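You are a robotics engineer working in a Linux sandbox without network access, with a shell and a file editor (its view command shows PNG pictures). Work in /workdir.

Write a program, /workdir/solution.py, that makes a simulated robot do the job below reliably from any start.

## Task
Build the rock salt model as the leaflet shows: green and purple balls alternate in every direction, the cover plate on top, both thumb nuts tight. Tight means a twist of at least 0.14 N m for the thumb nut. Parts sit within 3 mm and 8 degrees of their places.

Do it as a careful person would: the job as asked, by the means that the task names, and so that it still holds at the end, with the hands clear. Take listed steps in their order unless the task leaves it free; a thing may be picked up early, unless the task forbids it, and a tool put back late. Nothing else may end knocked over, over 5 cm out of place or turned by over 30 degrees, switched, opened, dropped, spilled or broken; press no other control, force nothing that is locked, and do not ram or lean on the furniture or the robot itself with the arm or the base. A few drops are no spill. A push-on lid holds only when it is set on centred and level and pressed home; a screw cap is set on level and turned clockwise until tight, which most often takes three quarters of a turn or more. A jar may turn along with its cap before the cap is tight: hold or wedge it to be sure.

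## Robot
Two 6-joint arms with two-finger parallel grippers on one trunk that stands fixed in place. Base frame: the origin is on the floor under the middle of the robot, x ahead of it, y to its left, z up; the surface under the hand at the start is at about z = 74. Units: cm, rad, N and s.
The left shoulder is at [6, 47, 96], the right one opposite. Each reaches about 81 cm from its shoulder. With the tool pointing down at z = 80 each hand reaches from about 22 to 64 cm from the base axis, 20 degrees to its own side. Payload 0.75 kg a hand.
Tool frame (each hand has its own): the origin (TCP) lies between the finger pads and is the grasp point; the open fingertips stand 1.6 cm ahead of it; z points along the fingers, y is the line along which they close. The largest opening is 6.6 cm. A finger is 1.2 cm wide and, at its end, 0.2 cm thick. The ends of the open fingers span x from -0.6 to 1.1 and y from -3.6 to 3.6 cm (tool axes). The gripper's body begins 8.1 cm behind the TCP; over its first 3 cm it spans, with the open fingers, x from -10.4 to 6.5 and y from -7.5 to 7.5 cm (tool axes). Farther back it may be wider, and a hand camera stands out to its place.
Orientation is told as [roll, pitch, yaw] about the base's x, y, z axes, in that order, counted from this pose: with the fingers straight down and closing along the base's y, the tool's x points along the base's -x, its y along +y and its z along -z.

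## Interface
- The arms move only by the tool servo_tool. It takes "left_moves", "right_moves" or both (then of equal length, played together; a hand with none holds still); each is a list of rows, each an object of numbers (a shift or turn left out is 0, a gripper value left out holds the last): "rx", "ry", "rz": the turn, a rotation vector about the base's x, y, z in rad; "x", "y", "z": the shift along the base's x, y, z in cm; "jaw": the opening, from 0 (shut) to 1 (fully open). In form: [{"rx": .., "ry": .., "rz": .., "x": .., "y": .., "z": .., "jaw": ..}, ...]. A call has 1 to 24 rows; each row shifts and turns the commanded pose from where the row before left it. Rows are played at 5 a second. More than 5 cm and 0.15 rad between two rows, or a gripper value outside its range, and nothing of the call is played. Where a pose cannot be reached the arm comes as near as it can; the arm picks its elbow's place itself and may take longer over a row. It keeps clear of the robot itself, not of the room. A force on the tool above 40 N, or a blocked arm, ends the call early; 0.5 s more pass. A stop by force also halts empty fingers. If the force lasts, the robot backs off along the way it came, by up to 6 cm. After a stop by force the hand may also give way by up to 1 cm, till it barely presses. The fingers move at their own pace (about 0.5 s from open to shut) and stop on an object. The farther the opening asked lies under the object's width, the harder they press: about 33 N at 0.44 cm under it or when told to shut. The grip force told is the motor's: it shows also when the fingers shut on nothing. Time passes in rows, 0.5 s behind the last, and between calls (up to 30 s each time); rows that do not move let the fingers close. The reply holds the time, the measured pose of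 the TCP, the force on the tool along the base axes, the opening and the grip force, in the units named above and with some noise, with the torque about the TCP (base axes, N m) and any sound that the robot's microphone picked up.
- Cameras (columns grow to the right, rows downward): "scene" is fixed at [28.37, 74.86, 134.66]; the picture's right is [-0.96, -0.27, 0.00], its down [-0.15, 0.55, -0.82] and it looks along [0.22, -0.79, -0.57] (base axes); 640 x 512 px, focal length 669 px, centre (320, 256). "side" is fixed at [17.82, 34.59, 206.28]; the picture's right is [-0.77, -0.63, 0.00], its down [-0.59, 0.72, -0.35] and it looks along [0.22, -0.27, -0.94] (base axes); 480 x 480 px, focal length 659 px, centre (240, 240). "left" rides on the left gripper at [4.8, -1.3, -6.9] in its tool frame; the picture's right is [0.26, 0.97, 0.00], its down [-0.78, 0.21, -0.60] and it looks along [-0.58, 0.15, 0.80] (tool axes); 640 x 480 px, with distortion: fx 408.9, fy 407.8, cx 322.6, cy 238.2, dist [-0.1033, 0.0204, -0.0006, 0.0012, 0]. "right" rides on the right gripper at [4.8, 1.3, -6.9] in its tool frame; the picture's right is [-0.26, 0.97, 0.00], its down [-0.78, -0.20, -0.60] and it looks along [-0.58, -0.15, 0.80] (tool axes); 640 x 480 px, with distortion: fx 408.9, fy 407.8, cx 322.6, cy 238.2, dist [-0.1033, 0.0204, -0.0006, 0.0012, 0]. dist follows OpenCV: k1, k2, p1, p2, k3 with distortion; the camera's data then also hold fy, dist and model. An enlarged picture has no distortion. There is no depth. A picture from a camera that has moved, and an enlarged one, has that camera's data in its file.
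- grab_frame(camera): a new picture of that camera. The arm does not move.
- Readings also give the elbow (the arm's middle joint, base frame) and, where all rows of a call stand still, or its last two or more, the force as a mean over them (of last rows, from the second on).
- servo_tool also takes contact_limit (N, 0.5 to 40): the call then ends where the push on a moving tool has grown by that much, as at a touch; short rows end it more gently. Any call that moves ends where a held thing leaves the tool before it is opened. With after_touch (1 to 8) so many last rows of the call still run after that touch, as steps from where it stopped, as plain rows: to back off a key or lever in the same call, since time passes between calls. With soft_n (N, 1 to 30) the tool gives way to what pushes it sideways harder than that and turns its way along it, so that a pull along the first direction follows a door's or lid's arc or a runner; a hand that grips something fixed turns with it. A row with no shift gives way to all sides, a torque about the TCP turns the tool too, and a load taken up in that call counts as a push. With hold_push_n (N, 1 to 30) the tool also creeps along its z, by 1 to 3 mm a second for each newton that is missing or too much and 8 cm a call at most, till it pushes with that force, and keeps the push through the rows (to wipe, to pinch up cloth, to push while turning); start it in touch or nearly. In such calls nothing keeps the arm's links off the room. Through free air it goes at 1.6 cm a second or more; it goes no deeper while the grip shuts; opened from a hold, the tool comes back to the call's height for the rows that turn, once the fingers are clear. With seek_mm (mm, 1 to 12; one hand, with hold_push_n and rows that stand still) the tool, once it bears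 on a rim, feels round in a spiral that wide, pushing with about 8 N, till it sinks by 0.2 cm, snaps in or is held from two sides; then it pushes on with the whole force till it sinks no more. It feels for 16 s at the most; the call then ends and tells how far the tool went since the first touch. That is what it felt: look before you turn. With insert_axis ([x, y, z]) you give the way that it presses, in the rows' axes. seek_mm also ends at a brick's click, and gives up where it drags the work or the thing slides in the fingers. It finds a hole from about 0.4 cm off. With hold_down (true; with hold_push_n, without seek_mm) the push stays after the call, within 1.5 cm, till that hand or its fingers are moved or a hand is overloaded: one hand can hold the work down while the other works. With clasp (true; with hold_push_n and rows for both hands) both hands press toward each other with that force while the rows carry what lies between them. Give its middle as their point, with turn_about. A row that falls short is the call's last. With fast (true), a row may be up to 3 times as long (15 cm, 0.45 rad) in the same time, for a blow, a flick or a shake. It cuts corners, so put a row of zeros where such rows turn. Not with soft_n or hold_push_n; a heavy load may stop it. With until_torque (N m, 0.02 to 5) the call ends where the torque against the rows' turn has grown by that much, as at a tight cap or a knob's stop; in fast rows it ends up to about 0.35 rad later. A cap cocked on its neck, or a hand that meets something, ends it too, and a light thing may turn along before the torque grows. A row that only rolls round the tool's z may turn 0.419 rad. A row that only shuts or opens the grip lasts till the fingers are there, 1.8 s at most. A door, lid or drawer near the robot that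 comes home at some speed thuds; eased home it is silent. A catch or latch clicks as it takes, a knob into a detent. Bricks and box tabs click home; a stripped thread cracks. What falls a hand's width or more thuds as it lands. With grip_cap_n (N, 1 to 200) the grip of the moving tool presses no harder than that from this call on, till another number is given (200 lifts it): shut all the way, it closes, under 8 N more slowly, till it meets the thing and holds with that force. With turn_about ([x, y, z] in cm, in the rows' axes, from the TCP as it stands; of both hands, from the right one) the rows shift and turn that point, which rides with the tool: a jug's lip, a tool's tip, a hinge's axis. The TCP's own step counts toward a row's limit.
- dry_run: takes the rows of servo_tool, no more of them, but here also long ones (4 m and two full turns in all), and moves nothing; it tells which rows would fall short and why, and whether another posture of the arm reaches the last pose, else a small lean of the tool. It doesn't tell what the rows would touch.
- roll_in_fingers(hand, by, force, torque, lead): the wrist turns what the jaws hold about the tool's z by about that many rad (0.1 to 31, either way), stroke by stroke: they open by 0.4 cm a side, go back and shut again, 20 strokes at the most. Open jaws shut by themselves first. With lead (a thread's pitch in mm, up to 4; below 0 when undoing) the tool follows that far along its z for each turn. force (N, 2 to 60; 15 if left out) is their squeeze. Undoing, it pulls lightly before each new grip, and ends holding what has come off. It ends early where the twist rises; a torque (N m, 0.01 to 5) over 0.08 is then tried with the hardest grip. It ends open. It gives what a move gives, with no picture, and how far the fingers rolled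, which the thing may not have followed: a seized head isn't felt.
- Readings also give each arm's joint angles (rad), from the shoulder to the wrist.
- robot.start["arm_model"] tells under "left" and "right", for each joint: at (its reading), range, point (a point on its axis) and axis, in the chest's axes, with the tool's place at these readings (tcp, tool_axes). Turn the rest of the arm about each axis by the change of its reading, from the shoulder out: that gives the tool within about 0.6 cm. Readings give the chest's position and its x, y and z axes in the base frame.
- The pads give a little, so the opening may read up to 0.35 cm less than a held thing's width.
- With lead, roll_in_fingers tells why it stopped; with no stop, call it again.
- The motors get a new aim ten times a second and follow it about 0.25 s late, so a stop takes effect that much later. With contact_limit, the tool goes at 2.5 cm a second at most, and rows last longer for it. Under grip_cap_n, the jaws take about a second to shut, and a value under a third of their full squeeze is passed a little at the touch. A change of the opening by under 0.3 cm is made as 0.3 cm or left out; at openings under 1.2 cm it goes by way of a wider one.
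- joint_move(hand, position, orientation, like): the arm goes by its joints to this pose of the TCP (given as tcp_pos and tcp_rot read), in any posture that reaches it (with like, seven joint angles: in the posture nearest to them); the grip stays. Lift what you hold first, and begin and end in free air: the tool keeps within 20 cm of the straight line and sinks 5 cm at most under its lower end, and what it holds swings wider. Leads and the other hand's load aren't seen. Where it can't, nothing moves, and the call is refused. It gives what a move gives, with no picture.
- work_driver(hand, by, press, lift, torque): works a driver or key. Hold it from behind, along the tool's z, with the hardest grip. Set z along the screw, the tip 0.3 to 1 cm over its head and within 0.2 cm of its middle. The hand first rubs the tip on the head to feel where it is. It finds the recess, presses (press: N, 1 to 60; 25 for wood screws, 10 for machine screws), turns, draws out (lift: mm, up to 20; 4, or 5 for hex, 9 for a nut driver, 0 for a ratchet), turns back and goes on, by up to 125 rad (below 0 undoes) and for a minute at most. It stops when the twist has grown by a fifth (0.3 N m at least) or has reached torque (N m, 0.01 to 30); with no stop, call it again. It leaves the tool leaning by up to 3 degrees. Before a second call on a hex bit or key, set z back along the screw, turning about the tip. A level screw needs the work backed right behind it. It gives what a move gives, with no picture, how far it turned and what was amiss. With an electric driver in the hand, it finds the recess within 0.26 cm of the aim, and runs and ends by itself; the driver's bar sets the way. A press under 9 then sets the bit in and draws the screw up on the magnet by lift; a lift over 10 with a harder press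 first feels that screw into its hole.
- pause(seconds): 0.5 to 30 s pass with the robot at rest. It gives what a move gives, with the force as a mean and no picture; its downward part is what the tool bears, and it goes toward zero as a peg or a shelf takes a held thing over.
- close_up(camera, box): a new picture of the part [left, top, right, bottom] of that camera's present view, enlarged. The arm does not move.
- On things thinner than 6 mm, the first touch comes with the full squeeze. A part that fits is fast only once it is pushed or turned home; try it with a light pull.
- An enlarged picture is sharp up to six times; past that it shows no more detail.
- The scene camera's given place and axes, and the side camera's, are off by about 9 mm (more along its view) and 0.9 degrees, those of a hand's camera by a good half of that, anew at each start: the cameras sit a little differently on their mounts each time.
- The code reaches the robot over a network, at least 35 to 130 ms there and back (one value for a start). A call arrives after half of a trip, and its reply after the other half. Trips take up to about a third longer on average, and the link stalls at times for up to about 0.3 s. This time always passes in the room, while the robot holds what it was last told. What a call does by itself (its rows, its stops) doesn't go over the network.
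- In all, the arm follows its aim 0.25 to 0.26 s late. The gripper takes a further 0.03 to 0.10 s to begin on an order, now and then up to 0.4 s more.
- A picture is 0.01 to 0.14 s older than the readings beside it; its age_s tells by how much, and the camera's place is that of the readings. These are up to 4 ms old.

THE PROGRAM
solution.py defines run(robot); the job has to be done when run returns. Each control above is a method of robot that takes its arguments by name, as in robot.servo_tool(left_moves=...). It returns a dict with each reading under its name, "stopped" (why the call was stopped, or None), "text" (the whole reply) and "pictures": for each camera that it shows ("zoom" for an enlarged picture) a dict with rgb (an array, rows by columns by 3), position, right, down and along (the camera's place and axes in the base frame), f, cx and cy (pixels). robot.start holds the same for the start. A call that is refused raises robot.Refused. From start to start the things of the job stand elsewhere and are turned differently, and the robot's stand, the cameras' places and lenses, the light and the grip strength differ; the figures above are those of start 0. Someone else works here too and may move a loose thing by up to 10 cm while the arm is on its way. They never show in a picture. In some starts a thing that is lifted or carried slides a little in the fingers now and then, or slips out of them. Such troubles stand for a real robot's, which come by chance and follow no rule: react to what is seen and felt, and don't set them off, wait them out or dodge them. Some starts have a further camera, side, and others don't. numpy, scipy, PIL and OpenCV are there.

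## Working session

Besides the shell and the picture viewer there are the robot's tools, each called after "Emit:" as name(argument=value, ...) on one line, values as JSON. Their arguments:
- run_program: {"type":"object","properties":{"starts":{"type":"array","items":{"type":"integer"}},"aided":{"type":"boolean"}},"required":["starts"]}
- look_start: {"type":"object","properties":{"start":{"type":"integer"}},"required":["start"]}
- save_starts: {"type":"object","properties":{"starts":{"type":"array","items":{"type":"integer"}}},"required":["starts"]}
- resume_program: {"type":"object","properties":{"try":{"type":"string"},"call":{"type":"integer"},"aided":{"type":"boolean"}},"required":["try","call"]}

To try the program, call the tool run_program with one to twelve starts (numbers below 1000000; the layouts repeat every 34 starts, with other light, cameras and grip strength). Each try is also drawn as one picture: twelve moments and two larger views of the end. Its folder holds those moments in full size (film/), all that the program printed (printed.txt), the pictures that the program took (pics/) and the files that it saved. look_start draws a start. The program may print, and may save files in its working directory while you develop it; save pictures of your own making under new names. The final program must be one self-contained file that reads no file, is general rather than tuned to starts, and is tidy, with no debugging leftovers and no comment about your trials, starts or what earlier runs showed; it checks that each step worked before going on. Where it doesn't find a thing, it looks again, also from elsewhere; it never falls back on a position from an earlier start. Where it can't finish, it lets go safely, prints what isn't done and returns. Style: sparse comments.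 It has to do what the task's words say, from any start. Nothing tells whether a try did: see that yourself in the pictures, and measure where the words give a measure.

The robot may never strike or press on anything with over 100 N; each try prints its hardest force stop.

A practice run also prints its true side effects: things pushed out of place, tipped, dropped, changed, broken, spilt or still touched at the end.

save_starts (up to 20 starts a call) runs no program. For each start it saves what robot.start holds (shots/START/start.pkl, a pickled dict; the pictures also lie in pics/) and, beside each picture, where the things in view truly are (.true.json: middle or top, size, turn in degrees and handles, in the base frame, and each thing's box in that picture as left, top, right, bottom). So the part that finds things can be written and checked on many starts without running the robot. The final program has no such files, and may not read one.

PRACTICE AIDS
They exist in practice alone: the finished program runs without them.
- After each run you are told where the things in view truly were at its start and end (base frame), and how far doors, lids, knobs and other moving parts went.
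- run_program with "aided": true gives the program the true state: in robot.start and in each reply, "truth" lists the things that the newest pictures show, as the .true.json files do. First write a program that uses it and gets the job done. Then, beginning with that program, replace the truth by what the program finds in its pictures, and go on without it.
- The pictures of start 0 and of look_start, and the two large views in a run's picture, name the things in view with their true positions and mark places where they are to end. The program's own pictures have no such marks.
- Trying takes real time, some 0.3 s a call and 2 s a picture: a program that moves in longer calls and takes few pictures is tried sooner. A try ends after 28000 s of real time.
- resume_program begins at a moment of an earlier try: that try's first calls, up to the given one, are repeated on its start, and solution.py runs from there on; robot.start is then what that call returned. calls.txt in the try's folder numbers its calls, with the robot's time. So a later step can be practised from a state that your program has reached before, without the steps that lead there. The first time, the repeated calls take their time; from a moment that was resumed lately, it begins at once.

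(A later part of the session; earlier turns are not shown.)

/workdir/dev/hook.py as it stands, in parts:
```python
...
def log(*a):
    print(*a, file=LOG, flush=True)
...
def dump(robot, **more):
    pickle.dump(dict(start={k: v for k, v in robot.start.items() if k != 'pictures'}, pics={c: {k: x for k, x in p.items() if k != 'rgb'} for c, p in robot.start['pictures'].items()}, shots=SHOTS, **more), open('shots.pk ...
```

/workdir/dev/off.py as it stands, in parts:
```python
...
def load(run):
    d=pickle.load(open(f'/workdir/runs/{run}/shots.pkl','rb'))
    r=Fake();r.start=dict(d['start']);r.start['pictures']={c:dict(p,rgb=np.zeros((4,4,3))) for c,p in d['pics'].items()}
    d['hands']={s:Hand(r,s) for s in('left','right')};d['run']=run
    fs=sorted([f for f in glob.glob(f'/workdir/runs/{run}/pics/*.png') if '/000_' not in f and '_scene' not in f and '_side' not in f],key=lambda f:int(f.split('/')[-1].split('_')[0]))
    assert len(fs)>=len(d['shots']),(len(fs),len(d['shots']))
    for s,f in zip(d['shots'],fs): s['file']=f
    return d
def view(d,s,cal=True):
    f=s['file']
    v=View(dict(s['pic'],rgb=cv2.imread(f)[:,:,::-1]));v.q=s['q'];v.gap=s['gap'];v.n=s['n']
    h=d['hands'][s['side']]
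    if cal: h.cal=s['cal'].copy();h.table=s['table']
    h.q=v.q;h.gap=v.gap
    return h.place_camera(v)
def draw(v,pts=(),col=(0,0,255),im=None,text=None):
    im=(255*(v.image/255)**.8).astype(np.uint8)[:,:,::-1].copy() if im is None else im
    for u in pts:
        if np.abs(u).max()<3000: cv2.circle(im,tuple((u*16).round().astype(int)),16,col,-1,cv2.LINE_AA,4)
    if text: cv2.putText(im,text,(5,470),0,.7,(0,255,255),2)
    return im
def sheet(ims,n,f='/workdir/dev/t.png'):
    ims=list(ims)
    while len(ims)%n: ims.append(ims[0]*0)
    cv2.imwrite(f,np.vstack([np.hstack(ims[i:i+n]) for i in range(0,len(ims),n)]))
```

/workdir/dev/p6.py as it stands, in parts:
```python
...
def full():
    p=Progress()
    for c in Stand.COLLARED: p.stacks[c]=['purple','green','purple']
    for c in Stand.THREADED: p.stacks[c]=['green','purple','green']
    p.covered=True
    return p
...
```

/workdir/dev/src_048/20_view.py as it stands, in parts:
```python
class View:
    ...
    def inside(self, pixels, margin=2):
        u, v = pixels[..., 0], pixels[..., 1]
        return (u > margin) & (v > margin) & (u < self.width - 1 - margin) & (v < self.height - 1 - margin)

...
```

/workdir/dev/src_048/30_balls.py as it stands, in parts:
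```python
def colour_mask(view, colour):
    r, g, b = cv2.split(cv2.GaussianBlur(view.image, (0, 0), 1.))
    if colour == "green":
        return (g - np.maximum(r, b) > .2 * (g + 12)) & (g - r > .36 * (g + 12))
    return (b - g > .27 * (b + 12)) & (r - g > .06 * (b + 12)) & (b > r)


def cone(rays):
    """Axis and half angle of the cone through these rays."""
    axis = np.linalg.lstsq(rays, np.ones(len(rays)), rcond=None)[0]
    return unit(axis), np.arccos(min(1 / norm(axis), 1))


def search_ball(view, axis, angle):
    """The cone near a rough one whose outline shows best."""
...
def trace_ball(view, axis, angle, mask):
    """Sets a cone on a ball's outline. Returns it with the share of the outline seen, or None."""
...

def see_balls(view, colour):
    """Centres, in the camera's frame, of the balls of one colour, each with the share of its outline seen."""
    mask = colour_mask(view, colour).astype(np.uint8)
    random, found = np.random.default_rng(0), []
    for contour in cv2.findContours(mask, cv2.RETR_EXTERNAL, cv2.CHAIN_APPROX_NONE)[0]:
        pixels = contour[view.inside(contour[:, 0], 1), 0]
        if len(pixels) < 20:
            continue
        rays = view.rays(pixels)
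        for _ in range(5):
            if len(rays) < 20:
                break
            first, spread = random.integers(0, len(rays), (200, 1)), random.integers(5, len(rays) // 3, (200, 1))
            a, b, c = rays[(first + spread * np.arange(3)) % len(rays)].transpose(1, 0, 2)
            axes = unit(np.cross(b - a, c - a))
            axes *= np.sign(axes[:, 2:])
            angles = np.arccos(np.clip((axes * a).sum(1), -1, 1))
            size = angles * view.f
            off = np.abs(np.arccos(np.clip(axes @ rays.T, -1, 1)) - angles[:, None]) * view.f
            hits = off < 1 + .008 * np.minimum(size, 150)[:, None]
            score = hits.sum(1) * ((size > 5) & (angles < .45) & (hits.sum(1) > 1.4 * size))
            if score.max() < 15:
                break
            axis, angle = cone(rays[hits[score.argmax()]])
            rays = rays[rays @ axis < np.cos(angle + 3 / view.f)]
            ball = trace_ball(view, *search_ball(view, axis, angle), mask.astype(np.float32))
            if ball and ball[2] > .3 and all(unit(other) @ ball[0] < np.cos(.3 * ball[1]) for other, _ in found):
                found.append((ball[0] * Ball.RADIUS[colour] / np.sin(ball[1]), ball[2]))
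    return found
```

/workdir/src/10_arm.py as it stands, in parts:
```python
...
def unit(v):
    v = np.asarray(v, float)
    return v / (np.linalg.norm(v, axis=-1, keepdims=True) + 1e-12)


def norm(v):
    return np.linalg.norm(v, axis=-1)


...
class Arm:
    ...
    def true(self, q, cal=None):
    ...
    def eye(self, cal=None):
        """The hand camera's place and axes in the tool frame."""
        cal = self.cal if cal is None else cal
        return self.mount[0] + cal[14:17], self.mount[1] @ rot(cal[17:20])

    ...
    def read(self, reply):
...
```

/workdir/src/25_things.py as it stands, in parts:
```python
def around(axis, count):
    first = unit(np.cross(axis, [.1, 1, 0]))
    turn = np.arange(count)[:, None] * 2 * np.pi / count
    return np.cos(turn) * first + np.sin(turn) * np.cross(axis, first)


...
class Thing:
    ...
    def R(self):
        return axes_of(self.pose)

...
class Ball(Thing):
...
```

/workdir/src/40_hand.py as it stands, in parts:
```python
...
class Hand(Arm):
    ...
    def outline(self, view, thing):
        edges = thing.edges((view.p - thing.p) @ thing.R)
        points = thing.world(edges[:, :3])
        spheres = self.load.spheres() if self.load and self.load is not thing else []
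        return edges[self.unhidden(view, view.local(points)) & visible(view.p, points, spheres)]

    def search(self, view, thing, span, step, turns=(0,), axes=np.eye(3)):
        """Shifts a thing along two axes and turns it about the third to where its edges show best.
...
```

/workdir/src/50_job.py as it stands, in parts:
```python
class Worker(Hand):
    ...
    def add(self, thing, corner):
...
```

```bash
cd /workdir; cat dev/hook.py dev/full.py dev/e31.py; cat dev/ev.sh dev/show.sh dev/off.py; cut -c1-170 runs/050_start308/log.txt | sed -n 1,140p
```

```text
import pickle, time
np.set_printoptions(precision=2, suppress=True, linewidth=200, legacy='1.25')
LOG = open('log.txt', 'w')
SHOTS = []
def log(*a):
    print(*a, file=LOG, flush=True)
class Tap:
    def __init__(s, robot):
        s.robot = robot; s.start = robot.start; s.Refused = robot.Refused; s.n = getattr(Tap, "first", 0); s.truth = robot.start.get('truth'); s.time = 0
    def __getattr__(s, name):
        def call(**kw):
            r = getattr(s.robot, name)(**kw); s.n += 1
            if r.get('truth'): s.truth = r['truth']
            s.time = r.get('time_s', s.time); s.last = r
            if r.get('stopped'): log('  #%d STOP' % s.n, r['stopped'])
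            if 'sound' in r.get('text', '').lower() or 'heard' in r.get('text', '').lower(): log('  #%d TEXT' % s.n, [l for l in r['text'].split('\n') if 'sound' in l.lower() or 'heard' in l.lower()])
            return r
        return call
def things(robot, name):
    t = robot.truth; t = t['things'] if isinstance(t, dict) else t
    return [x for x in t or [] if name in x['name']]
_look = Hand.look
def look(self, *a, **k):
    v = _look(self, *a, **k); v.n = self.robot.n
    pic = list(self.robot.last['pictures'].values())[0]
    SHOTS.append(dict(n=v.n, side=self.side, q=v.q, gap=v.gap, cal=self.cal.copy(), table=self.table, tag=getattr(self, 'tag', ''), truth=self.robot.truth,
                      pic={k: x for k, x in pic.items() if k != 'rgb'}))
    return v
Hand.look = look
def dump(robot, **more):
    pickle.dump(dict(start={k: v for k, v in robot.start.items() if k != 'pictures'}, pics={c: {k: x for k, x in p.items() if k != 'rgb'} for c, p in robot.start['pictures'].items()}, shots=SHOTS, **more), open('shots.pkl', 'wb'))

def tt(robot, name, p):
    ts = things(robot, name)
    if not ts: return ''
    t = min(ts, key=lambda t: norm(t['centre'] - p))
    return 'T%s y%d t%d' % (t['centre'], t['yaw'], t['tilt'])
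def spy(name, before=None, after=None):
    old = getattr(Worker, name)
    def new(self, *a, **k):
        if before: log('#%d' % self.robot.n, self.side[0], name, before(self, *a, **k))
        tag = getattr(self, 'tag', ''); self.tag = name
        r = old(self, *a, **k)
        self.tag = tag
        if after:
            s = after(self, r, *a, **k)
            if s is not None: log('  #%d' % self.robot.n, self.side[0], name, s)
        return r
    setattr(Worker, name, new)
def azt(R): return '(%d,%d)' % (np.arctan2(R[1, 2], R[0, 2]) / DEG, np.arccos(-R[2, 2]) / DEG)
def kind(t): return type(t).__name__.lower()
spy('survey', after=lambda s, r: (r, len(s.balls), s.cal[:9] / DEG, '%.2f' % s.table, s.stand.pose[:4]))
spy('scan', lambda s, *a: '')
spy('find_stand', after=lambda s, r: s.stand.pose[:4])
spy('plan', after=lambda s, r, t, c: '%s %s %s %s %s' % (getattr(t, 'colour', kind(t)), c, t.p, azt(r[0]), azt(r[1])))
spy('locate', after=lambda s, r, v, t: '%s %s %s' % (r, t.p, tt(s.robot, kind(t), t.p)))
spy('pick', after=lambda s, r, t, R: '%s %s gap %.2f' % (r, azt(R), s.gap))
spy('sight_load', after=lambda s, r, v: '%s grip %s lean %s q %.2f gap %.2f at %s %s' % (r, s.grip[0], s.load.pose[4:] / DEG, getattr(s, 'share', 0), s.gap, (s.load.p - s.stand.p) @ s.stand.R, tt(s.robot, kind(s.load), s.load.p)))
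spy('sight_stand', after=lambda s, r, v: None if s.tag == 'sight_nut' and r else '%s q %.2f %s' % (r, s.share, s.stand.pose[:4]))
spy('thread', after=lambda s, r, *a: r)
spy('confirm', after=lambda s, r, *a: r)
spy('sight_nut', after=lambda s, r, v, c: None if r is not None else 'FAIL q %.2f' % s.share)
spy('tighten', lambda s, c: (c, len(s.sweep(c))), lambda s, r, c: (r, tt(s.robot, 'nut', s.nut(c).p)))
def relyaw(s, c):
    n, p = things(s.robot, 'nut'), things(s.robot, 'plate')
    return [int(x['yaw'] - p[0]['yaw']) for x in sorted(n, key=lambda t: norm(t['centre'] - s.nut(c).p))] if n and p else None
def nipped(s, r, c):
    s.look(); return (r, relyaw(s, c))
spy('nip_up', lambda s, c: relyaw(s, c), nipped)
_strokes = Worker.strokes
def strokes(s, c):
    for tw in _strokes(s, c):
        log('  #%d %s L h %.2f tw %s %s|%s' % (s.robot.n, s.side[0], s.progress.nuts[c], np.round(tw * 100).astype(int).tolist(), tt(s.robot, 'nut', s.nut(c).p), tt(s.robot, 'plate', s.nut(c).p)))
        yield tw
Worker.strokes = strokes
_fit = Hand.fit
def fit(s, *a, **k):
    r = _fit(s, *a, **k); s.share = r[0]; return r
Hand.fit = fit
def tl(n): return int(round(np.arccos(np.clip(n.R[2, 2], -1, 1)) / DEG))
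spy('spot_nut', after=lambda s, r, v, p, f: '%s %s' % (r and (r.middle(), tl(r), int(np.arctan2(r.R[1, 2], r.R[0, 2]) / DEG)), tt(s.robot, 'nut', p)))
spy('set_down', lambda s, p, R: (p, azt(R)))
spy('straddle', after=lambda s, r, c: r)
HANDS, STATES = [], {}
_init = Worker.__init__
def init(self, *a):
    _init(self, *a); HANDS.append(self)
Worker.__init__ = init
def checkpoint(name):
    old = getattr(Worker, name)
    def new(self, *a, **k):
        keep = lambda h: {k: v for k, v in h.__dict__.items() if k in ('cal', 'table', 'drag', 'goal', 'q', 'board', 'origin', 'gap')}
        STATES[self.robot.n] = pickle.dumps(dict(name=name, side=self.side, args=a, progress=self.progress.__dict__, time=self.robot.time,
            hands={h.side: dict(keep(h), stand=h.stand.pose, balls=[(b.colour, b.p) for b in h.balls]) for h in HANDS}))
        log('#%d CHECK' % self.robot.n, self.side[0], name, a)
        return old(self, *a, **k)
    setattr(Worker, name, new)
for name in ('add_ball', 'add_plate', 'add_nut', 'tighten'): checkpoint(name)
_run = run
def run(robot):
    robot = Tap(robot)
    try: _run(robot)
    finally: dump(robot, states=STATES); log('END', robot.n, robot.time, len(SHOTS))

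Worker.mark = lambda s: None
checkpoint('mark')
def truth_nuts(robot):
    robot.grab_frame(camera='scene')
    return [(t['centre'], t['yaw'], t['tilt']) for t in things(robot, 'nut')]
Worker.tighten = lambda s, c: True
_fasten = fasten
def fasten(hands, corner):
    left, right = hands
    robot = right.robot
    if not right.progress.tight and not globals().get('ST'):
        rng = np.random.default_rng(int(right.cal[0] * 1e7) % 1000)
        first = right.find_nut()
        right.progress.nuts[(1, 1)] = 0; right.nut = lambda c: first
        second = right.find_nut()
        del right.nut; right.progress.nuts.clear()
        for i, nut in enumerate([n for n in (first, second) if n]):
            if not right.pick(nut, right.plan(nut, (1, 1))[0]): continue
            p = np.array([[rng.uniform(56, 60), rng.uniform(-14, -8), 0], [rng.uniform(32, 42), rng.uniform(-22, 6), 0]][i]) + UP * (74 + rng.uniform(4, 8))
            if i == 0: R = attitude(right.bearing(p), rng.uniform(25, 45) * DEG) @ rot(UP * rng.choice([-1, 1]) * rng.uniform(90, 130) * DEG); p[2] += 4
            else: R = attitude(right.bearing(p) + rng.uniform(-60, 90) * DEG, rng.uniform(-28, -18) * DEG)
            right.travel(p, R)
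            right.jaws(4); right.load = None
            robot.pause(seconds=3)
            right.park()
            log('DROP', right.pose()[0], truth_nuts(robot))
        right.mark()
    _fasten(hands, corner)
    log('DONE', truth_nuts(robot))
#!/bin/bash
# unusual events of runs
for d in "$@"; do echo "== $d $(tail -1 $d/printed.txt)"; grep -E "STOP|False|FAIL|find_stand" $d/log.txt | grep -v "^  #[0-9]\{1,2\} . find_stand" | sed -e 's/T\[/[/g; s/, /,/g; s/  */ /g; s/the commanded pose is now the measured one//' | cut -c1-${W:-120} | head -${N:-6}; done
show () 
{ 
    awk -v a=$2 -v b=$3 '{match($0,/#[0-9]+/); n=substr($0,RSTART+1,RLENGTH-1)+0; if(n>=a&&n<=b)print}' runs/$1/log.txt | sed -e 's/T\[/[/g; s/, /,/g; s/  */ /g' | cut -c1-${4:-140}
}
show "$@"
import sys,glob,pickle,json,time,numpy as np,cv2
sys.path.insert(0,'/workdir')
exec(''.join(open(f).read() for f in sorted(glob.glob('/workdir/src/*.py'))))
np.set_printoptions(precision=2, suppress=True, linewidth=200)
class Fake: pass
def load(run):
    d=pickle.load(open(f'/workdir/runs/{run}/shots.pkl','rb'))
    r=Fake();r.start=dict(d['start']);r.start['pictures']={c:dict(p,rgb=np.zeros((4,4,3))) for c,p in d['pics'].items()}
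    d['hands']={s:Hand(r,s) for s in('left','right')};d['run']=run
    fs=sorted([f for f in glob.glob(f'/workdir/runs/{run}/pics/*.png') if '/000_' not in f and '_scene' not in f and '_side' not in f],key=lambda f:int(f.split('/')[-1].split('_')[0]))
    assert len(fs)>=len(d['shots']),(len(fs),len(d['shots']))
    for s,f in zip(d['shots'],fs): s['file']=f
    return d
def view(d,s,cal=True):
    f=s['file']
    v=View(dict(s['pic'],rgb=cv2.imread(f)[:,:,::-1]));v.q=s['q'];v.gap=s['gap'];v.n=s['n']
    h=d['hands'][s['side']]
    if cal: h.cal=s['cal'].copy();h.table=s['table']
    h.q=v.q;h.gap=v.gap
    return h.place_camera(v)
def draw(v,pts=(),col=(0,0,255),im=None,text=None):
    im=(255*(v.image/255)**.8).astype(np.uint8)[:,:,::-1].copy() if im is None else im
    for u in pts:
        if np.abs(u).max()<3000: cv2.circle(im,tuple((u*16).round().astype(int)),16,col,-1,cv2.LINE_AA,4)
    if text: cv2.putText(im,text,(5,470),0,.7,(0,255,255),2)
    return im
def sheet(ims,n,f='/workdir/dev/t.png'):
    ims=list(ims)
    while len(ims)%n: ims.append(ims[0]*0)
    cv2.imwrite(f,np.vstack([np.hstack(ims[i:i+n]) for i in range(0,len(ims),n)]))
#14 l scan 
  #18 l find_stand [52.08  1.55 75.86  0.01]
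  #28 l survey (True, 6, array([-0.  , -0.4 , -0.1 , -1.48, -0.31, -0.54,  0.04,  0.09,  0.05]), '74.16', array([51.98,  1.57, 75.84,  0.01]))
#42 r scan 
  #46 r find_stand [52.4   0.71 75.47 -0.01]
  #56 r survey (True, 6, array([ 0.  ,  0.34,  0.1 , -0.83, -2.63, -0.23,  0.04, -0.1 ,  0.09]), '73.99', array([52.49,  0.75, 75.71, -0.  ]))
#57 CHECK l add_ball ('purple', (-1, 1))
  #57 l plan purple (-1, 1) [45.27 19.43 76.45] (0,23) (-44,23)
  #59 l locate True [45.28 19.44 76.45] T[44.9, 18.9, 76.3] y-81 t0
  #63 l locate True [45.35 19.4  76.45] T[44.9, 18.9, 76.3] y-81 t0
  #65 l pick True (0,23) gap 2.26
  #67 l sight_load True grip [0.38 0.   0.84] lean [-0.21  1.13] q 0.90 gap 2.26 at [-1.56  1.74 13.22] T[50.0, 2.7, 88.9] y-126 t2
  #67 l sight_stand True q 0.87 [51.99  1.56 75.83  0.01]
  #72 l sight_load True grip [0.39 0.   0.83] lean [ 0.17 -0.02] q 0.87 gap 2.26 at [-1.82  1.68 12.69] T[49.7, 2.7, 88.3] y-126 t1
  #72 l sight_stand True q 0.92 [51.95  1.55 75.84  0.01]
  #74 l sight_load True grip [0.39 0.   0.83] lean [ 0.   -0.13] q 0.92 gap 2.26 at [-1.72  1.72 11.39] T[49.8, 2.7, 87.0] y-126 t1
  #77 l thread True
  #79 l sight_stand True q 0.87 [51.98  1.59 75.83  0.02]
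  #79 l confirm True
#80 CHECK r add_ball ('purple', (1, -1))
  #80 r plan purple (1, -1) [ 49.38 -28.39  76.29] (0,36) (43,36)
  #82 r locate True [ 49.4  -28.32  76.29] T[48.4, -28.1, 76.3] y-75 t0
  #86 r locate True [ 49.39 -28.31  76.29] T[48.4, -28.1, 76.3] y-75 t0
  #88 r pick True (0,36) gap 2.22
  #90 r sight_load True grip [ 0.02 -0.01  1.03] lean [0.08 1.48] q 0.78 gap 2.22 at [ 1.83 -1.65 12.86] T[53.3, -0.7, 88.5] y-31 t1
  #90 r sight_stand True q 0.94 [52.5   0.74 75.68 -0.01]
  #95 r sight_load True grip [ 0.02 -0.01  1.03] lean [0.37 0.04] q 0.94 gap 2.22 at [ 1.7  -1.61 12.96] T[53.2, -0.6, 88.6] y-32 t1
  #95 r sight_stand True q 0.89 [52.51  0.76 75.7  -0.01]
  #97 r sight_load True grip [ 0.02 -0.01  1.03] lean [0.47 0.01] q 0.89 gap 2.22 at [ 1.6  -1.64 11.41] T[53.1, -0.7, 87.1] y-31 t1
  #99 TEXT ['heard: thud']
  #100 r thread True
  #102 r sight_stand True q 0.73 [52.52  0.79 75.69 -0.01]
  #102 r confirm True
#103 CHECK l add_ball ('green', (1, 1))
  #103 l plan green (1, 1) [44.34 25.37 77.32] (0,29) (-42,30)
  #105 l locate True [44.38 25.42 77.32] T[44.0, 25.0, 77.2] y-82 t0
  #109 l locate False [44.38 25.42 77.32] T[44.0, 25.0, 77.2] y-82 t0
  #111 l locate True [44.33 25.42 77.32] T[44.0, 25.0, 77.2] y-82 t0
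  #115 l locate False [44.33 25.42 77.32] T[44.0, 25.0, 77.2] y-82 t0
  #117 l locate True [44.37 25.42 77.32] T[44.0, 25.0, 77.2] y-82 t0
  #121 l locate False [44.37 25.42 77.32] T[44.0, 25.0, 77.2] y-82 t0
  #122 l pick False (0,29) gap 5.54
#122 l scan 
  #124 l plan green (1, 1) [44.45 25.47 76.99] (0,29) (-42,30)
  #126 l locate True [44.67 25.49 76.99] T[44.0, 25.0, 77.2] y-82 t0
  #130 l locate False [44.67 25.49 76.99] T[44.0, 25.0, 77.2] y-82 t0
  #132 l locate True [44.63 25.48 76.99] T[44.0, 25.0, 77.2] y-82 t0
  #138 l locate True [45.03 25.63 76.99] T[44.0, 25.0, 77.2] y-82 t0
  #140 l locate True [44.64 25.52 76.99] T[44.0, 25.0, 77.2] y-82 t0
  #144 l locate True [45.16 25.6  76.99] T[44.0, 25.0, 77.2] y-82 t0
  #145 l pick False (0,29) gap 5.54
#145 l scan 
  #147 l plan green (1, 1) [44.44 25.46 76.97] (0,29) (-42,30)
  #149 l locate True [44.71 25.5  76.97] T[44.0, 25.0, 77.2] y-82 t0
  #153 l locate True [45.14 25.61 76.97] T[44.0, 25.0, 77.2] y-82 t0
  #155 l locate True [44.66 25.5  76.97] T[44.0, 25.0, 77.2] y-82 t0
  #159 l locate True [45.2  25.62 76.97] T[44.0, 25.0, 77.2] y-82 t0
  #161 l locate True [44.64 25.51 76.97] T[44.0, 25.0, 77.2] y-82 t0
  #165 l locate True [45.13 25.57 76.97] T[44.0, 25.0, 77.2] y-82 t0
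  #166 l pick False (0,29) gap 5.54
#166 l scan 
  #168 l plan green (1, 1) [44.44 25.47 76.98] (0,29) (-42,30)
  #170 l locate True [44.68 25.49 76.98] T[44.0, 25.0, 77.2] y-82 t0
  #174 l locate True [45.16 25.59 76.98] T[44.0, 25.0, 77.2] y-82 t0
  #176 l locate True [44.62 25.47 76.98] T[44.0, 25.0, 77.2] y-82 t0
  #181 l locate True [45.13 25.6  76.98] T[44.0, 25.0, 77.2] y-82 t0
  #183 l locate True [44.63 25.51 76.98] T[44.0, 25.0, 77.2] y-82 t0
  #187 l locate True [45.17 25.59 76.98] T[44.0, 25.0, 77.2] y-82 t0
  #188 l pick False (0,29) gap 5.54
#188 l scan 
  #190 l plan green (1, 1) [44.45 25.46 76.99] (0,29) (-42,30)
  #192 l locate True [44.67 25.5  76.99] T[44.0, 25.0, 77.2] y-82 t0
  #196 l locate True [45.08 25.57 76.99] T[44.0, 25.0, 77.2] y-82 t0
  #198 l locate True [44.61 25.49 76.99] T[44.0, 25.0, 77.2] y-82 t0
  #202 l locate True [45.16 25.56 76.99] T[44.0, 25.0, 77.2] y-82 t0
  #204 l locate True [44.61 25.51 76.99] T[44.0, 25.0, 77.2] y-82 t0
  #208 l locate True [45.12 25.56 76.99] T[44.0, 25.0, 77.2] y-82 t0
  #209 l pick False (0,29) gap 5.54
END 211 294.8 74
```

```bash
cd /workdir; cat dev/q4.py; cat > dev/q9.py <<'E'
exec(open('/workdir/dev/off.py').read())
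d=load('050_start308')
ims=[]
for s in d['shots']:
    if s['n'] in (105,109,138):
        v=view(d,s)
        m=colour_mask(v,'green')
        im=draw(v,text=str(s['n']))
        im2=im.copy(); im2[m]=(im2[m]*.5+np.array([0,0,127])).astype(np.uint8)
        print(s['n'],[(v.p+v.R@c,sh) for c,sh in see_balls(v,'green')])
        ims+=[im,im2]
sheet([cv2.resize(i,None,fx=.8,fy=.8) for i in ims],2)
E
python3 dev/q9.py
```

```text
exec(open('dev/off.py').read())
ims=[]
for run,ns in(('049_start308',(109,115)),('049_start329',(293,))):
    d=load(run)
    for s in d['shots']:
        if s['n'] in ns:
            v=view(d,s);r=see_balls(v,'green');im=draw(v,text=str(s['n'])+' '+str([(round(norm(c),1),round(q,2)) for c,q in r]))
            m=colour_mask(v,'green').astype(np.uint8);cv2.drawContours(im,cv2.findContours(m,cv2.RETR_LIST,cv2.CHAIN_APPROX_NONE)[0],-1,(0,0,255),1);ims.append(cv2.resize(im,None,fx=.7,fy=.7))
sheet(ims,3)
105 [(array([146.58,   3.85,  89.61]), np.float64(0.55)), (array([50.6 , 26.38, 77.27]), np.float64(0.6083333333333333)), (array([44.4 , 25.43, 77.3 ]), np.float64(0.7666666666666667))]
109 [(array([143.96,   4.6 ,  96.04]), np.float64(0.525)), (array([50.78, 26.43, 77.32]), np.float64(0.36666666666666664))]
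138 [(array([44.5 , 25.51, 77.25]), np.float64(0.30833333333333335))]
```

View /workdir/dev/t.png

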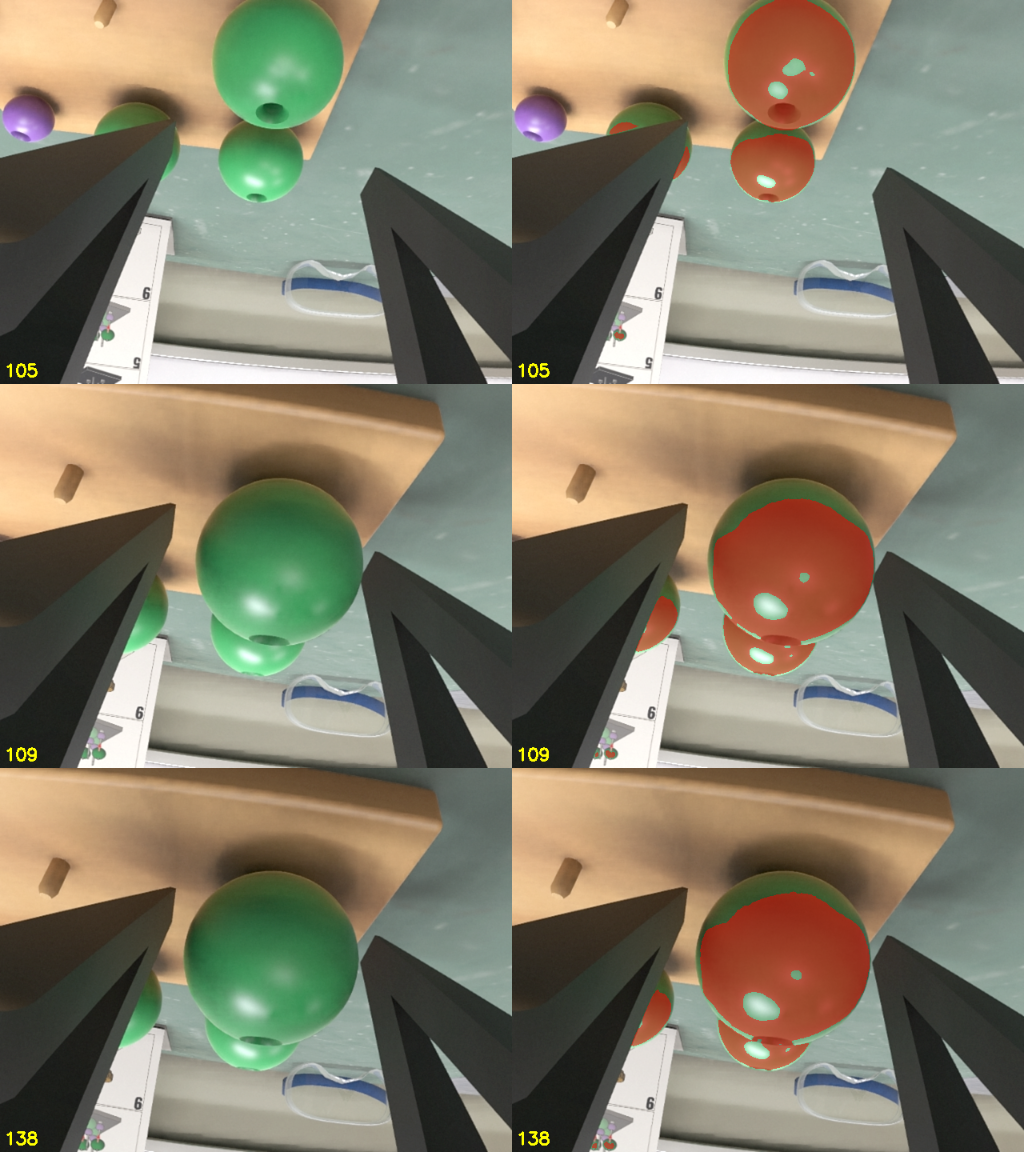

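```bash
cd /workdir; cat > dev/bset.py <<'E'
# test set of ball sightings: (run, shot index, colour, expected centre in camera frame, kind)
exec(open('/workdir/dev/off.py').read())
import re,os
num=lambda t:np.array([float(x) for x in re.findall(r'-?\d+\.?\d*(?:e-?\d+)?',t)])
out=[]
for run in sorted(os.listdir('runs')):
    if run[:3] not in ('048','049','050'): continue
    try: d=load(run)
    except Exception as e: print(run,e); continue
    byn={s['n']:(i,s) for i,s in enumerate(d['shots'])}
    colour=None
    for l in open(f'runs/{run}/log.txt'):
        m=re.match(r'\s*#(\d+) (.) (\w+) (.*)',l)
        if not m: continue
        n,side,what,rest=int(m[1]),m[2],m[3],m[4]
        if what=='plan':
            colour=rest.split()[0]; p=num(re.search(r'\[(.*?)\]',rest)[1]); grip=None
        if colour not in('green','purple') or n not in byn: continue
        i,s=byn[n]
        if what=='locate':
            h=d['hands'][s['side']]; h.cal=s['cal']; P,R=h.true(s['q']); e,A=h.eye()
            new=num(re.search(r'\[(.*?)\]',rest)[1])
            out.append(dict(run=run,i=i,n=n,colour=colour,kind='loc',exp=(p-P-R@e)@(R@A),got=(new-P-R@e)@(R@A),ok=rest.startswith('True')))
            p=new; grip=R.T@(p-P)*[1,0,1]
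        if what=='sight_load' and grip is not None:
            h=d['hands'][s['side']]; h.cal=s['cal']; e,A=h.eye()
            new=num(re.search(r'\[(.*?)\]',rest)[1])
            out.append(dict(run=run,i=i,n=n,colour=colour,kind='load',exp=(grip-e)@A,got=(new-e)@A,ok=True))
            grip=new
pickle.dump(out,open('dev/bset.pkl','wb'))
print(len(out))
for k in('loc','load'):
    x=np.array([norm(o['exp']-o['got']) for o in out if o['kind']==k]); print(k,len(x),np.percentile(x,[50,90,99,100]))
print([(o['run'],o['n']) for o in out if not o['ok']])
E
python3 dev/bset.py
```

```text
1965
loc 810 [0.08 0.37 0.72 0.99]
load 1155 [0.01 0.19 0.39 0.75]
[('049_start308', 109), ('049_start329', 293), ('050_start308', 109), ('050_start308', 115), ('050_start308', 121), ('050_start308', 130)]
```

```bash
cd /workdir; python3 - <<'E'
s=open('src/25_things.py').read()
a=s.index('def see_balls')
print(repr(s[a:a+50]))
E
grep -n "def colour_mask" src/*.py; head -5 src/30_balls.py; tail -5 src/25_things.py; head -5 src/20_view.py;  head -5 src/40_hand.py
```

```text
src/30_balls.py:3:def colour_mask(view, colour):


def colour_mask(view, colour):
    r, g, b = cv2.split(cv2.GaussianBlur(view.image, (0, 0), 1.))
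    if colour == "green":
            rays = eye - edges[:, :3]
            way = (-depth - edges[:, 2:3]) / (rays[:, 2:] + 1e-9)
            beside = norm((edges[:, :3] + way * rays)[:, :2]) > size + .15
            edges = edges[beside | (way[:, 0] < 1e-6) | (way[:, 0] > 1)]
        return edges


class View:
    """A picture with its camera's lens, place `p` and axes `R`."""



def marks(points, planes, weight, offset=0.):
    """Rows that each say: this point lies `offset` in front of this plane through the camera."""
    column = np.ones((len(planes), 1))Traceback (most recent call last):
  File "<stdin>", line 2, in <module>
ValueError: substring not found
```

```bash
cd /workdir; cp src/30_balls.py dev/30_old.py; python3 - <<'E'
s=open('src/30_balls.py').read()
a=s.index('def see_balls')
s=s[:a]+'''def rough_cones(view, mask):
    """Cones that fit arcs of a mask's outline."""
    random = np.random.default_rng(0)
    for contour in cv2.findContours(mask.astype(np.uint8), cv2.RETR_EXTERNAL, cv2.CHAIN_APPROX_NONE)[0]:
        pixels = contour[view.inside(contour[:, 0], 1), 0]
        if len(pixels) < 20:
            continue
        rays = view.rays(pixels)
        for _ in range(5):
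            if len(rays) < 20:
                break
            first, spread = random.integers(0, len(rays), (200, 1)), random.integers(5, len(rays) // 3, (200, 1))
            a, b, c = rays[(first + spread * np.arange(3)) % len(rays)].transpose(1, 0, 2)
            axes = unit(np.cross(b - a, c - a))
            axes *= np.sign(axes[:, 2:])
            angles = np.arccos(np.clip((axes * a).sum(1), -1, 1))
            size = angles * view.f
            off = np.abs(np.arccos(np.clip(axes @ rays.T, -1, 1)) - angles[:, None]) * view.f
            hits = off < 1 + .008 * np.minimum(size, 150)[:, None]
            score = hits.sum(1) * ((size > 5) & (angles < .45) & (hits.sum(1) > 1.4 * size))
            if score.max() < 15:
                break
            axis, angle = cone(rays[hits[score.argmax()]])
            rays = rays[rays @ axis < np.cos(angle + 3 / view.f)]
            yield axis, angle


def see_balls(view, colour, expected=None):
    """Centres, in the camera's frame, of the balls of one colour, each with the share of its outline seen."""
    mask, radius = colour_mask(view, colour), Ball.RADIUS[colour]
    cones, found = list(rough_cones(view, mask)), []
    if expected is not None:
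        centres = expected + np.r_[np.zeros((1, 3)), .25 * radius * around(unit(expected), 6)]
        cones += [(unit(centre), np.arcsin(radius / norm(centre))) for centre in centres]
    balls = [trace_ball(view, *search_ball(view, *rough), mask.astype(np.float32)) for rough in cones]
    for axis, angle, share in sorted(filter(None, balls), key=lambda ball: -ball[2]):
        if share > .3 and all(unit(other) @ axis < np.cos(.3 * angle) for other, _ in found):
            found.append((axis * radius / np.sin(angle), share))
    return found
'''
open('src/30_balls.py','w').write(s)
E
cat > dev/btest.py <<'E'
exec(open('/workdir/dev/off.py').read())
S=pickle.load(open('dev/bset.pkl','rb'))
part=int(sys.argv[1]); step=int(sys.argv[2]); var=sys.argv[3]
if var=='m':
    def colour_mask(view, colour):
        r, g, b = cv2.split(cv2.GaussianBlur(view.image, (0, 0), 1.))
        if colour == "green":
            return (g - np.maximum(r, b) > .15 * (g + 12)) & (2 * g - r - b > .56 * (g + 12))
        return (b - g > .27 * (b + 12)) & (r - g > .06 * (b + 12)) & (b > r)
D={};res=[];t=time.time()
for k,o in enumerate(S):
    if (k%step!=part and o['ok']): continue
    if o['run'] not in D: D[o['run']]=load(o['run'])
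    d=D[o['run']]; v=view(d,d['shots'][o['i']])
    r=[]
    for e in (None,o['exp']):
        f=[(c,q) for c,q in see_balls(v,o['colour'],e) if norm(c-o['exp'])<(2.5 if o['kind']=='loc' else 1.5)]
        r.append(f[0] if f else (np.full(3,np.nan),0))
    res.append((k,r))
pickle.dump(res,open(f'dev/btest_{var}.pkl','wb'))
print(time.time()-t,len(res))
for col in('green','purple'):
  for kind in('loc','load'):
    x=[(k,r) for k,r in res if S[k]['colour']==col and S[k]['kind']==kind]
    q=np.array([[r[0][1],r[1][1]] for k,r in x]); dd=np.array([norm(r[0][0]-r[1][0]) for k,r in x])
    print(col,kind,len(x),'share0',np.percentile(q[:,0],[0,2,10,50]),'share1',np.percentile(q[:,1],[0,2,10,50]),'diff',np.nanpercentile(dd,[50,90,99,100]))
E
(OMP_NUM_THREADS=1 python3 dev/btest.py 0 3 o > dev/b1.txt & OMP_NUM_THREADS=1 python3 dev/btest.py 0 3 m > dev/b2.txt; wait); cat dev/b1.txt dev/b2.txt
```

```text
28.679120302200317 658
green loc 142 share0 [0.   0.   0.51 0.7 ] share1 [0.41 0.49 0.56 0.71] diff [0.   0.   0.02 0.05]
green load 194 share0 [0.   0.53 0.65 0.77] share1 [0.57 0.61 0.68 0.77] diff [0.   0.   0.01 0.02]
purple loc 130 share0 [0.42 0.46 0.56 0.72] share1 [0.42 0.47 0.58 0.75] diff [0.   0.   0.07 0.09]
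purple load 192 share0 [0.66 0.72 0.77 0.87] share1 [0.67 0.74 0.77 0.87] diff [0.   0.   0.   0.01]
30.12196946144104 658
green loc 142 share0 [0.49 0.52 0.61 0.76] share1 [0.5  0.53 0.62 0.77] diff [0.   0.   0.02 0.05]
green load 194 share0 [0.56 0.61 0.68 0.78] share1 [0.58 0.61 0.68 0.79] diff [0.   0.   0.   0.02]
purple loc 130 share0 [0.42 0.46 0.56 0.72] share1 [0.42 0.47 0.58 0.75] diff [0.   0.   0.07 0.09]
purple load 192 share0 [0.66 0.72 0.77 0.87] share1 [0.67 0.74 0.77 0.87] diff [0.   0.   0.   0.01]
```

```bash
cd /workdir; cat > dev/q10.py <<'E'
exec(open('/workdir/dev/off.py').read())
def masks(im):
    r,g,b=cv2.split(cv2.GaussianBlur(im.astype(np.float32),(0,0),1.))
    return (g - np.maximum(r, b) > .2 * (g + 12)) & (g - r > .36 * (g + 12)), (g - np.maximum(r, b) > .15 * (g + 12)) & (2 * g - r - b > .56 * (g + 12))
res=[]
fs=glob.glob('shots/*/pics/000_left.png')+glob.glob('shots/*/pics/000_right.png')
for d in glob.glob('runs/0[24][689]_*')+glob.glob('runs/050_*'):
    fs+=sorted(glob.glob(d+'/pics/*_left.png'))[:14:2]+sorted(glob.glob(d+'/pics/*_right.png'))[:14:2]
for f in fs:
    im=cv2.imread(f)[:,:,::-1]; a,b=masks(im)
    near=cv2.dilate(a.astype(np.uint8),np.ones((21,21)))>0
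    res.append(((b&~near).sum(),(a&~b).sum(),f))
res.sort(reverse=True); print(len(res)); print(res[:12]); print(sorted(res,key=lambda x:-x[1])[:3])
ims=[];seen=set()
for n,_,f in res:
    k=f.split('/')[1]
    if k in seen: continue
    seen.add(k)
    im=cv2.imread(f); a,b=masks(im[:,:,::-1]); im[b&~a]=(0,0,255); ims.append(cv2.resize(im,None,fx=.6,fy=.6))
    if len(ims)==6: break
sheet(ims,3)
E
python3 dev/q10.py
```

```text
712
[(np.int64(369), np.int64(0), 'runs/026_start119/pics/049_right.png'), (np.int64(250), np.int64(0), 'runs/049_start305/pics/049_right.png'), (np.int64(221), np.int64(0), 'runs/050_start305/pics/048_right.png'), (np.int64(216), np.int64(0), 'runs/049_start314/pics/024_left.png'), (np.int64(199), np.int64(0), 'runs/048_start207/pics/029_left.png'), (np.int64(150), np.int64(0), 'runs/026_start101/pics/049_right.png'), (np.int64(140), np.int64(0), 'runs/050_start305/pics/063_right.png'), (np.int64(135), np.int64(0), 'runs/048_start207/pics/000_left.png'), (np.int64(134), np.int64(0), 'runs/026_start108/pics/049_right.png'), (np.int64(132), np.int64(0), 'runs/048_start209/pics/029_left.png'), (np.int64(124), np.int64(0), 'runs/048_start219/pics/029_left.png'), (np.int64(122), np.int64(0), 'runs/049_start317/pics/029_left.png')]
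[(np.int64(369), np.int64(0), 'runs/026_start119/pics/049_right.png'), (np.int64(250), np.int64(0), 'runs/049_start305/pics/049_right.png'), (np.int64(221), np.int64(0), 'runs/050_start305/pics/048_right.png')]
```

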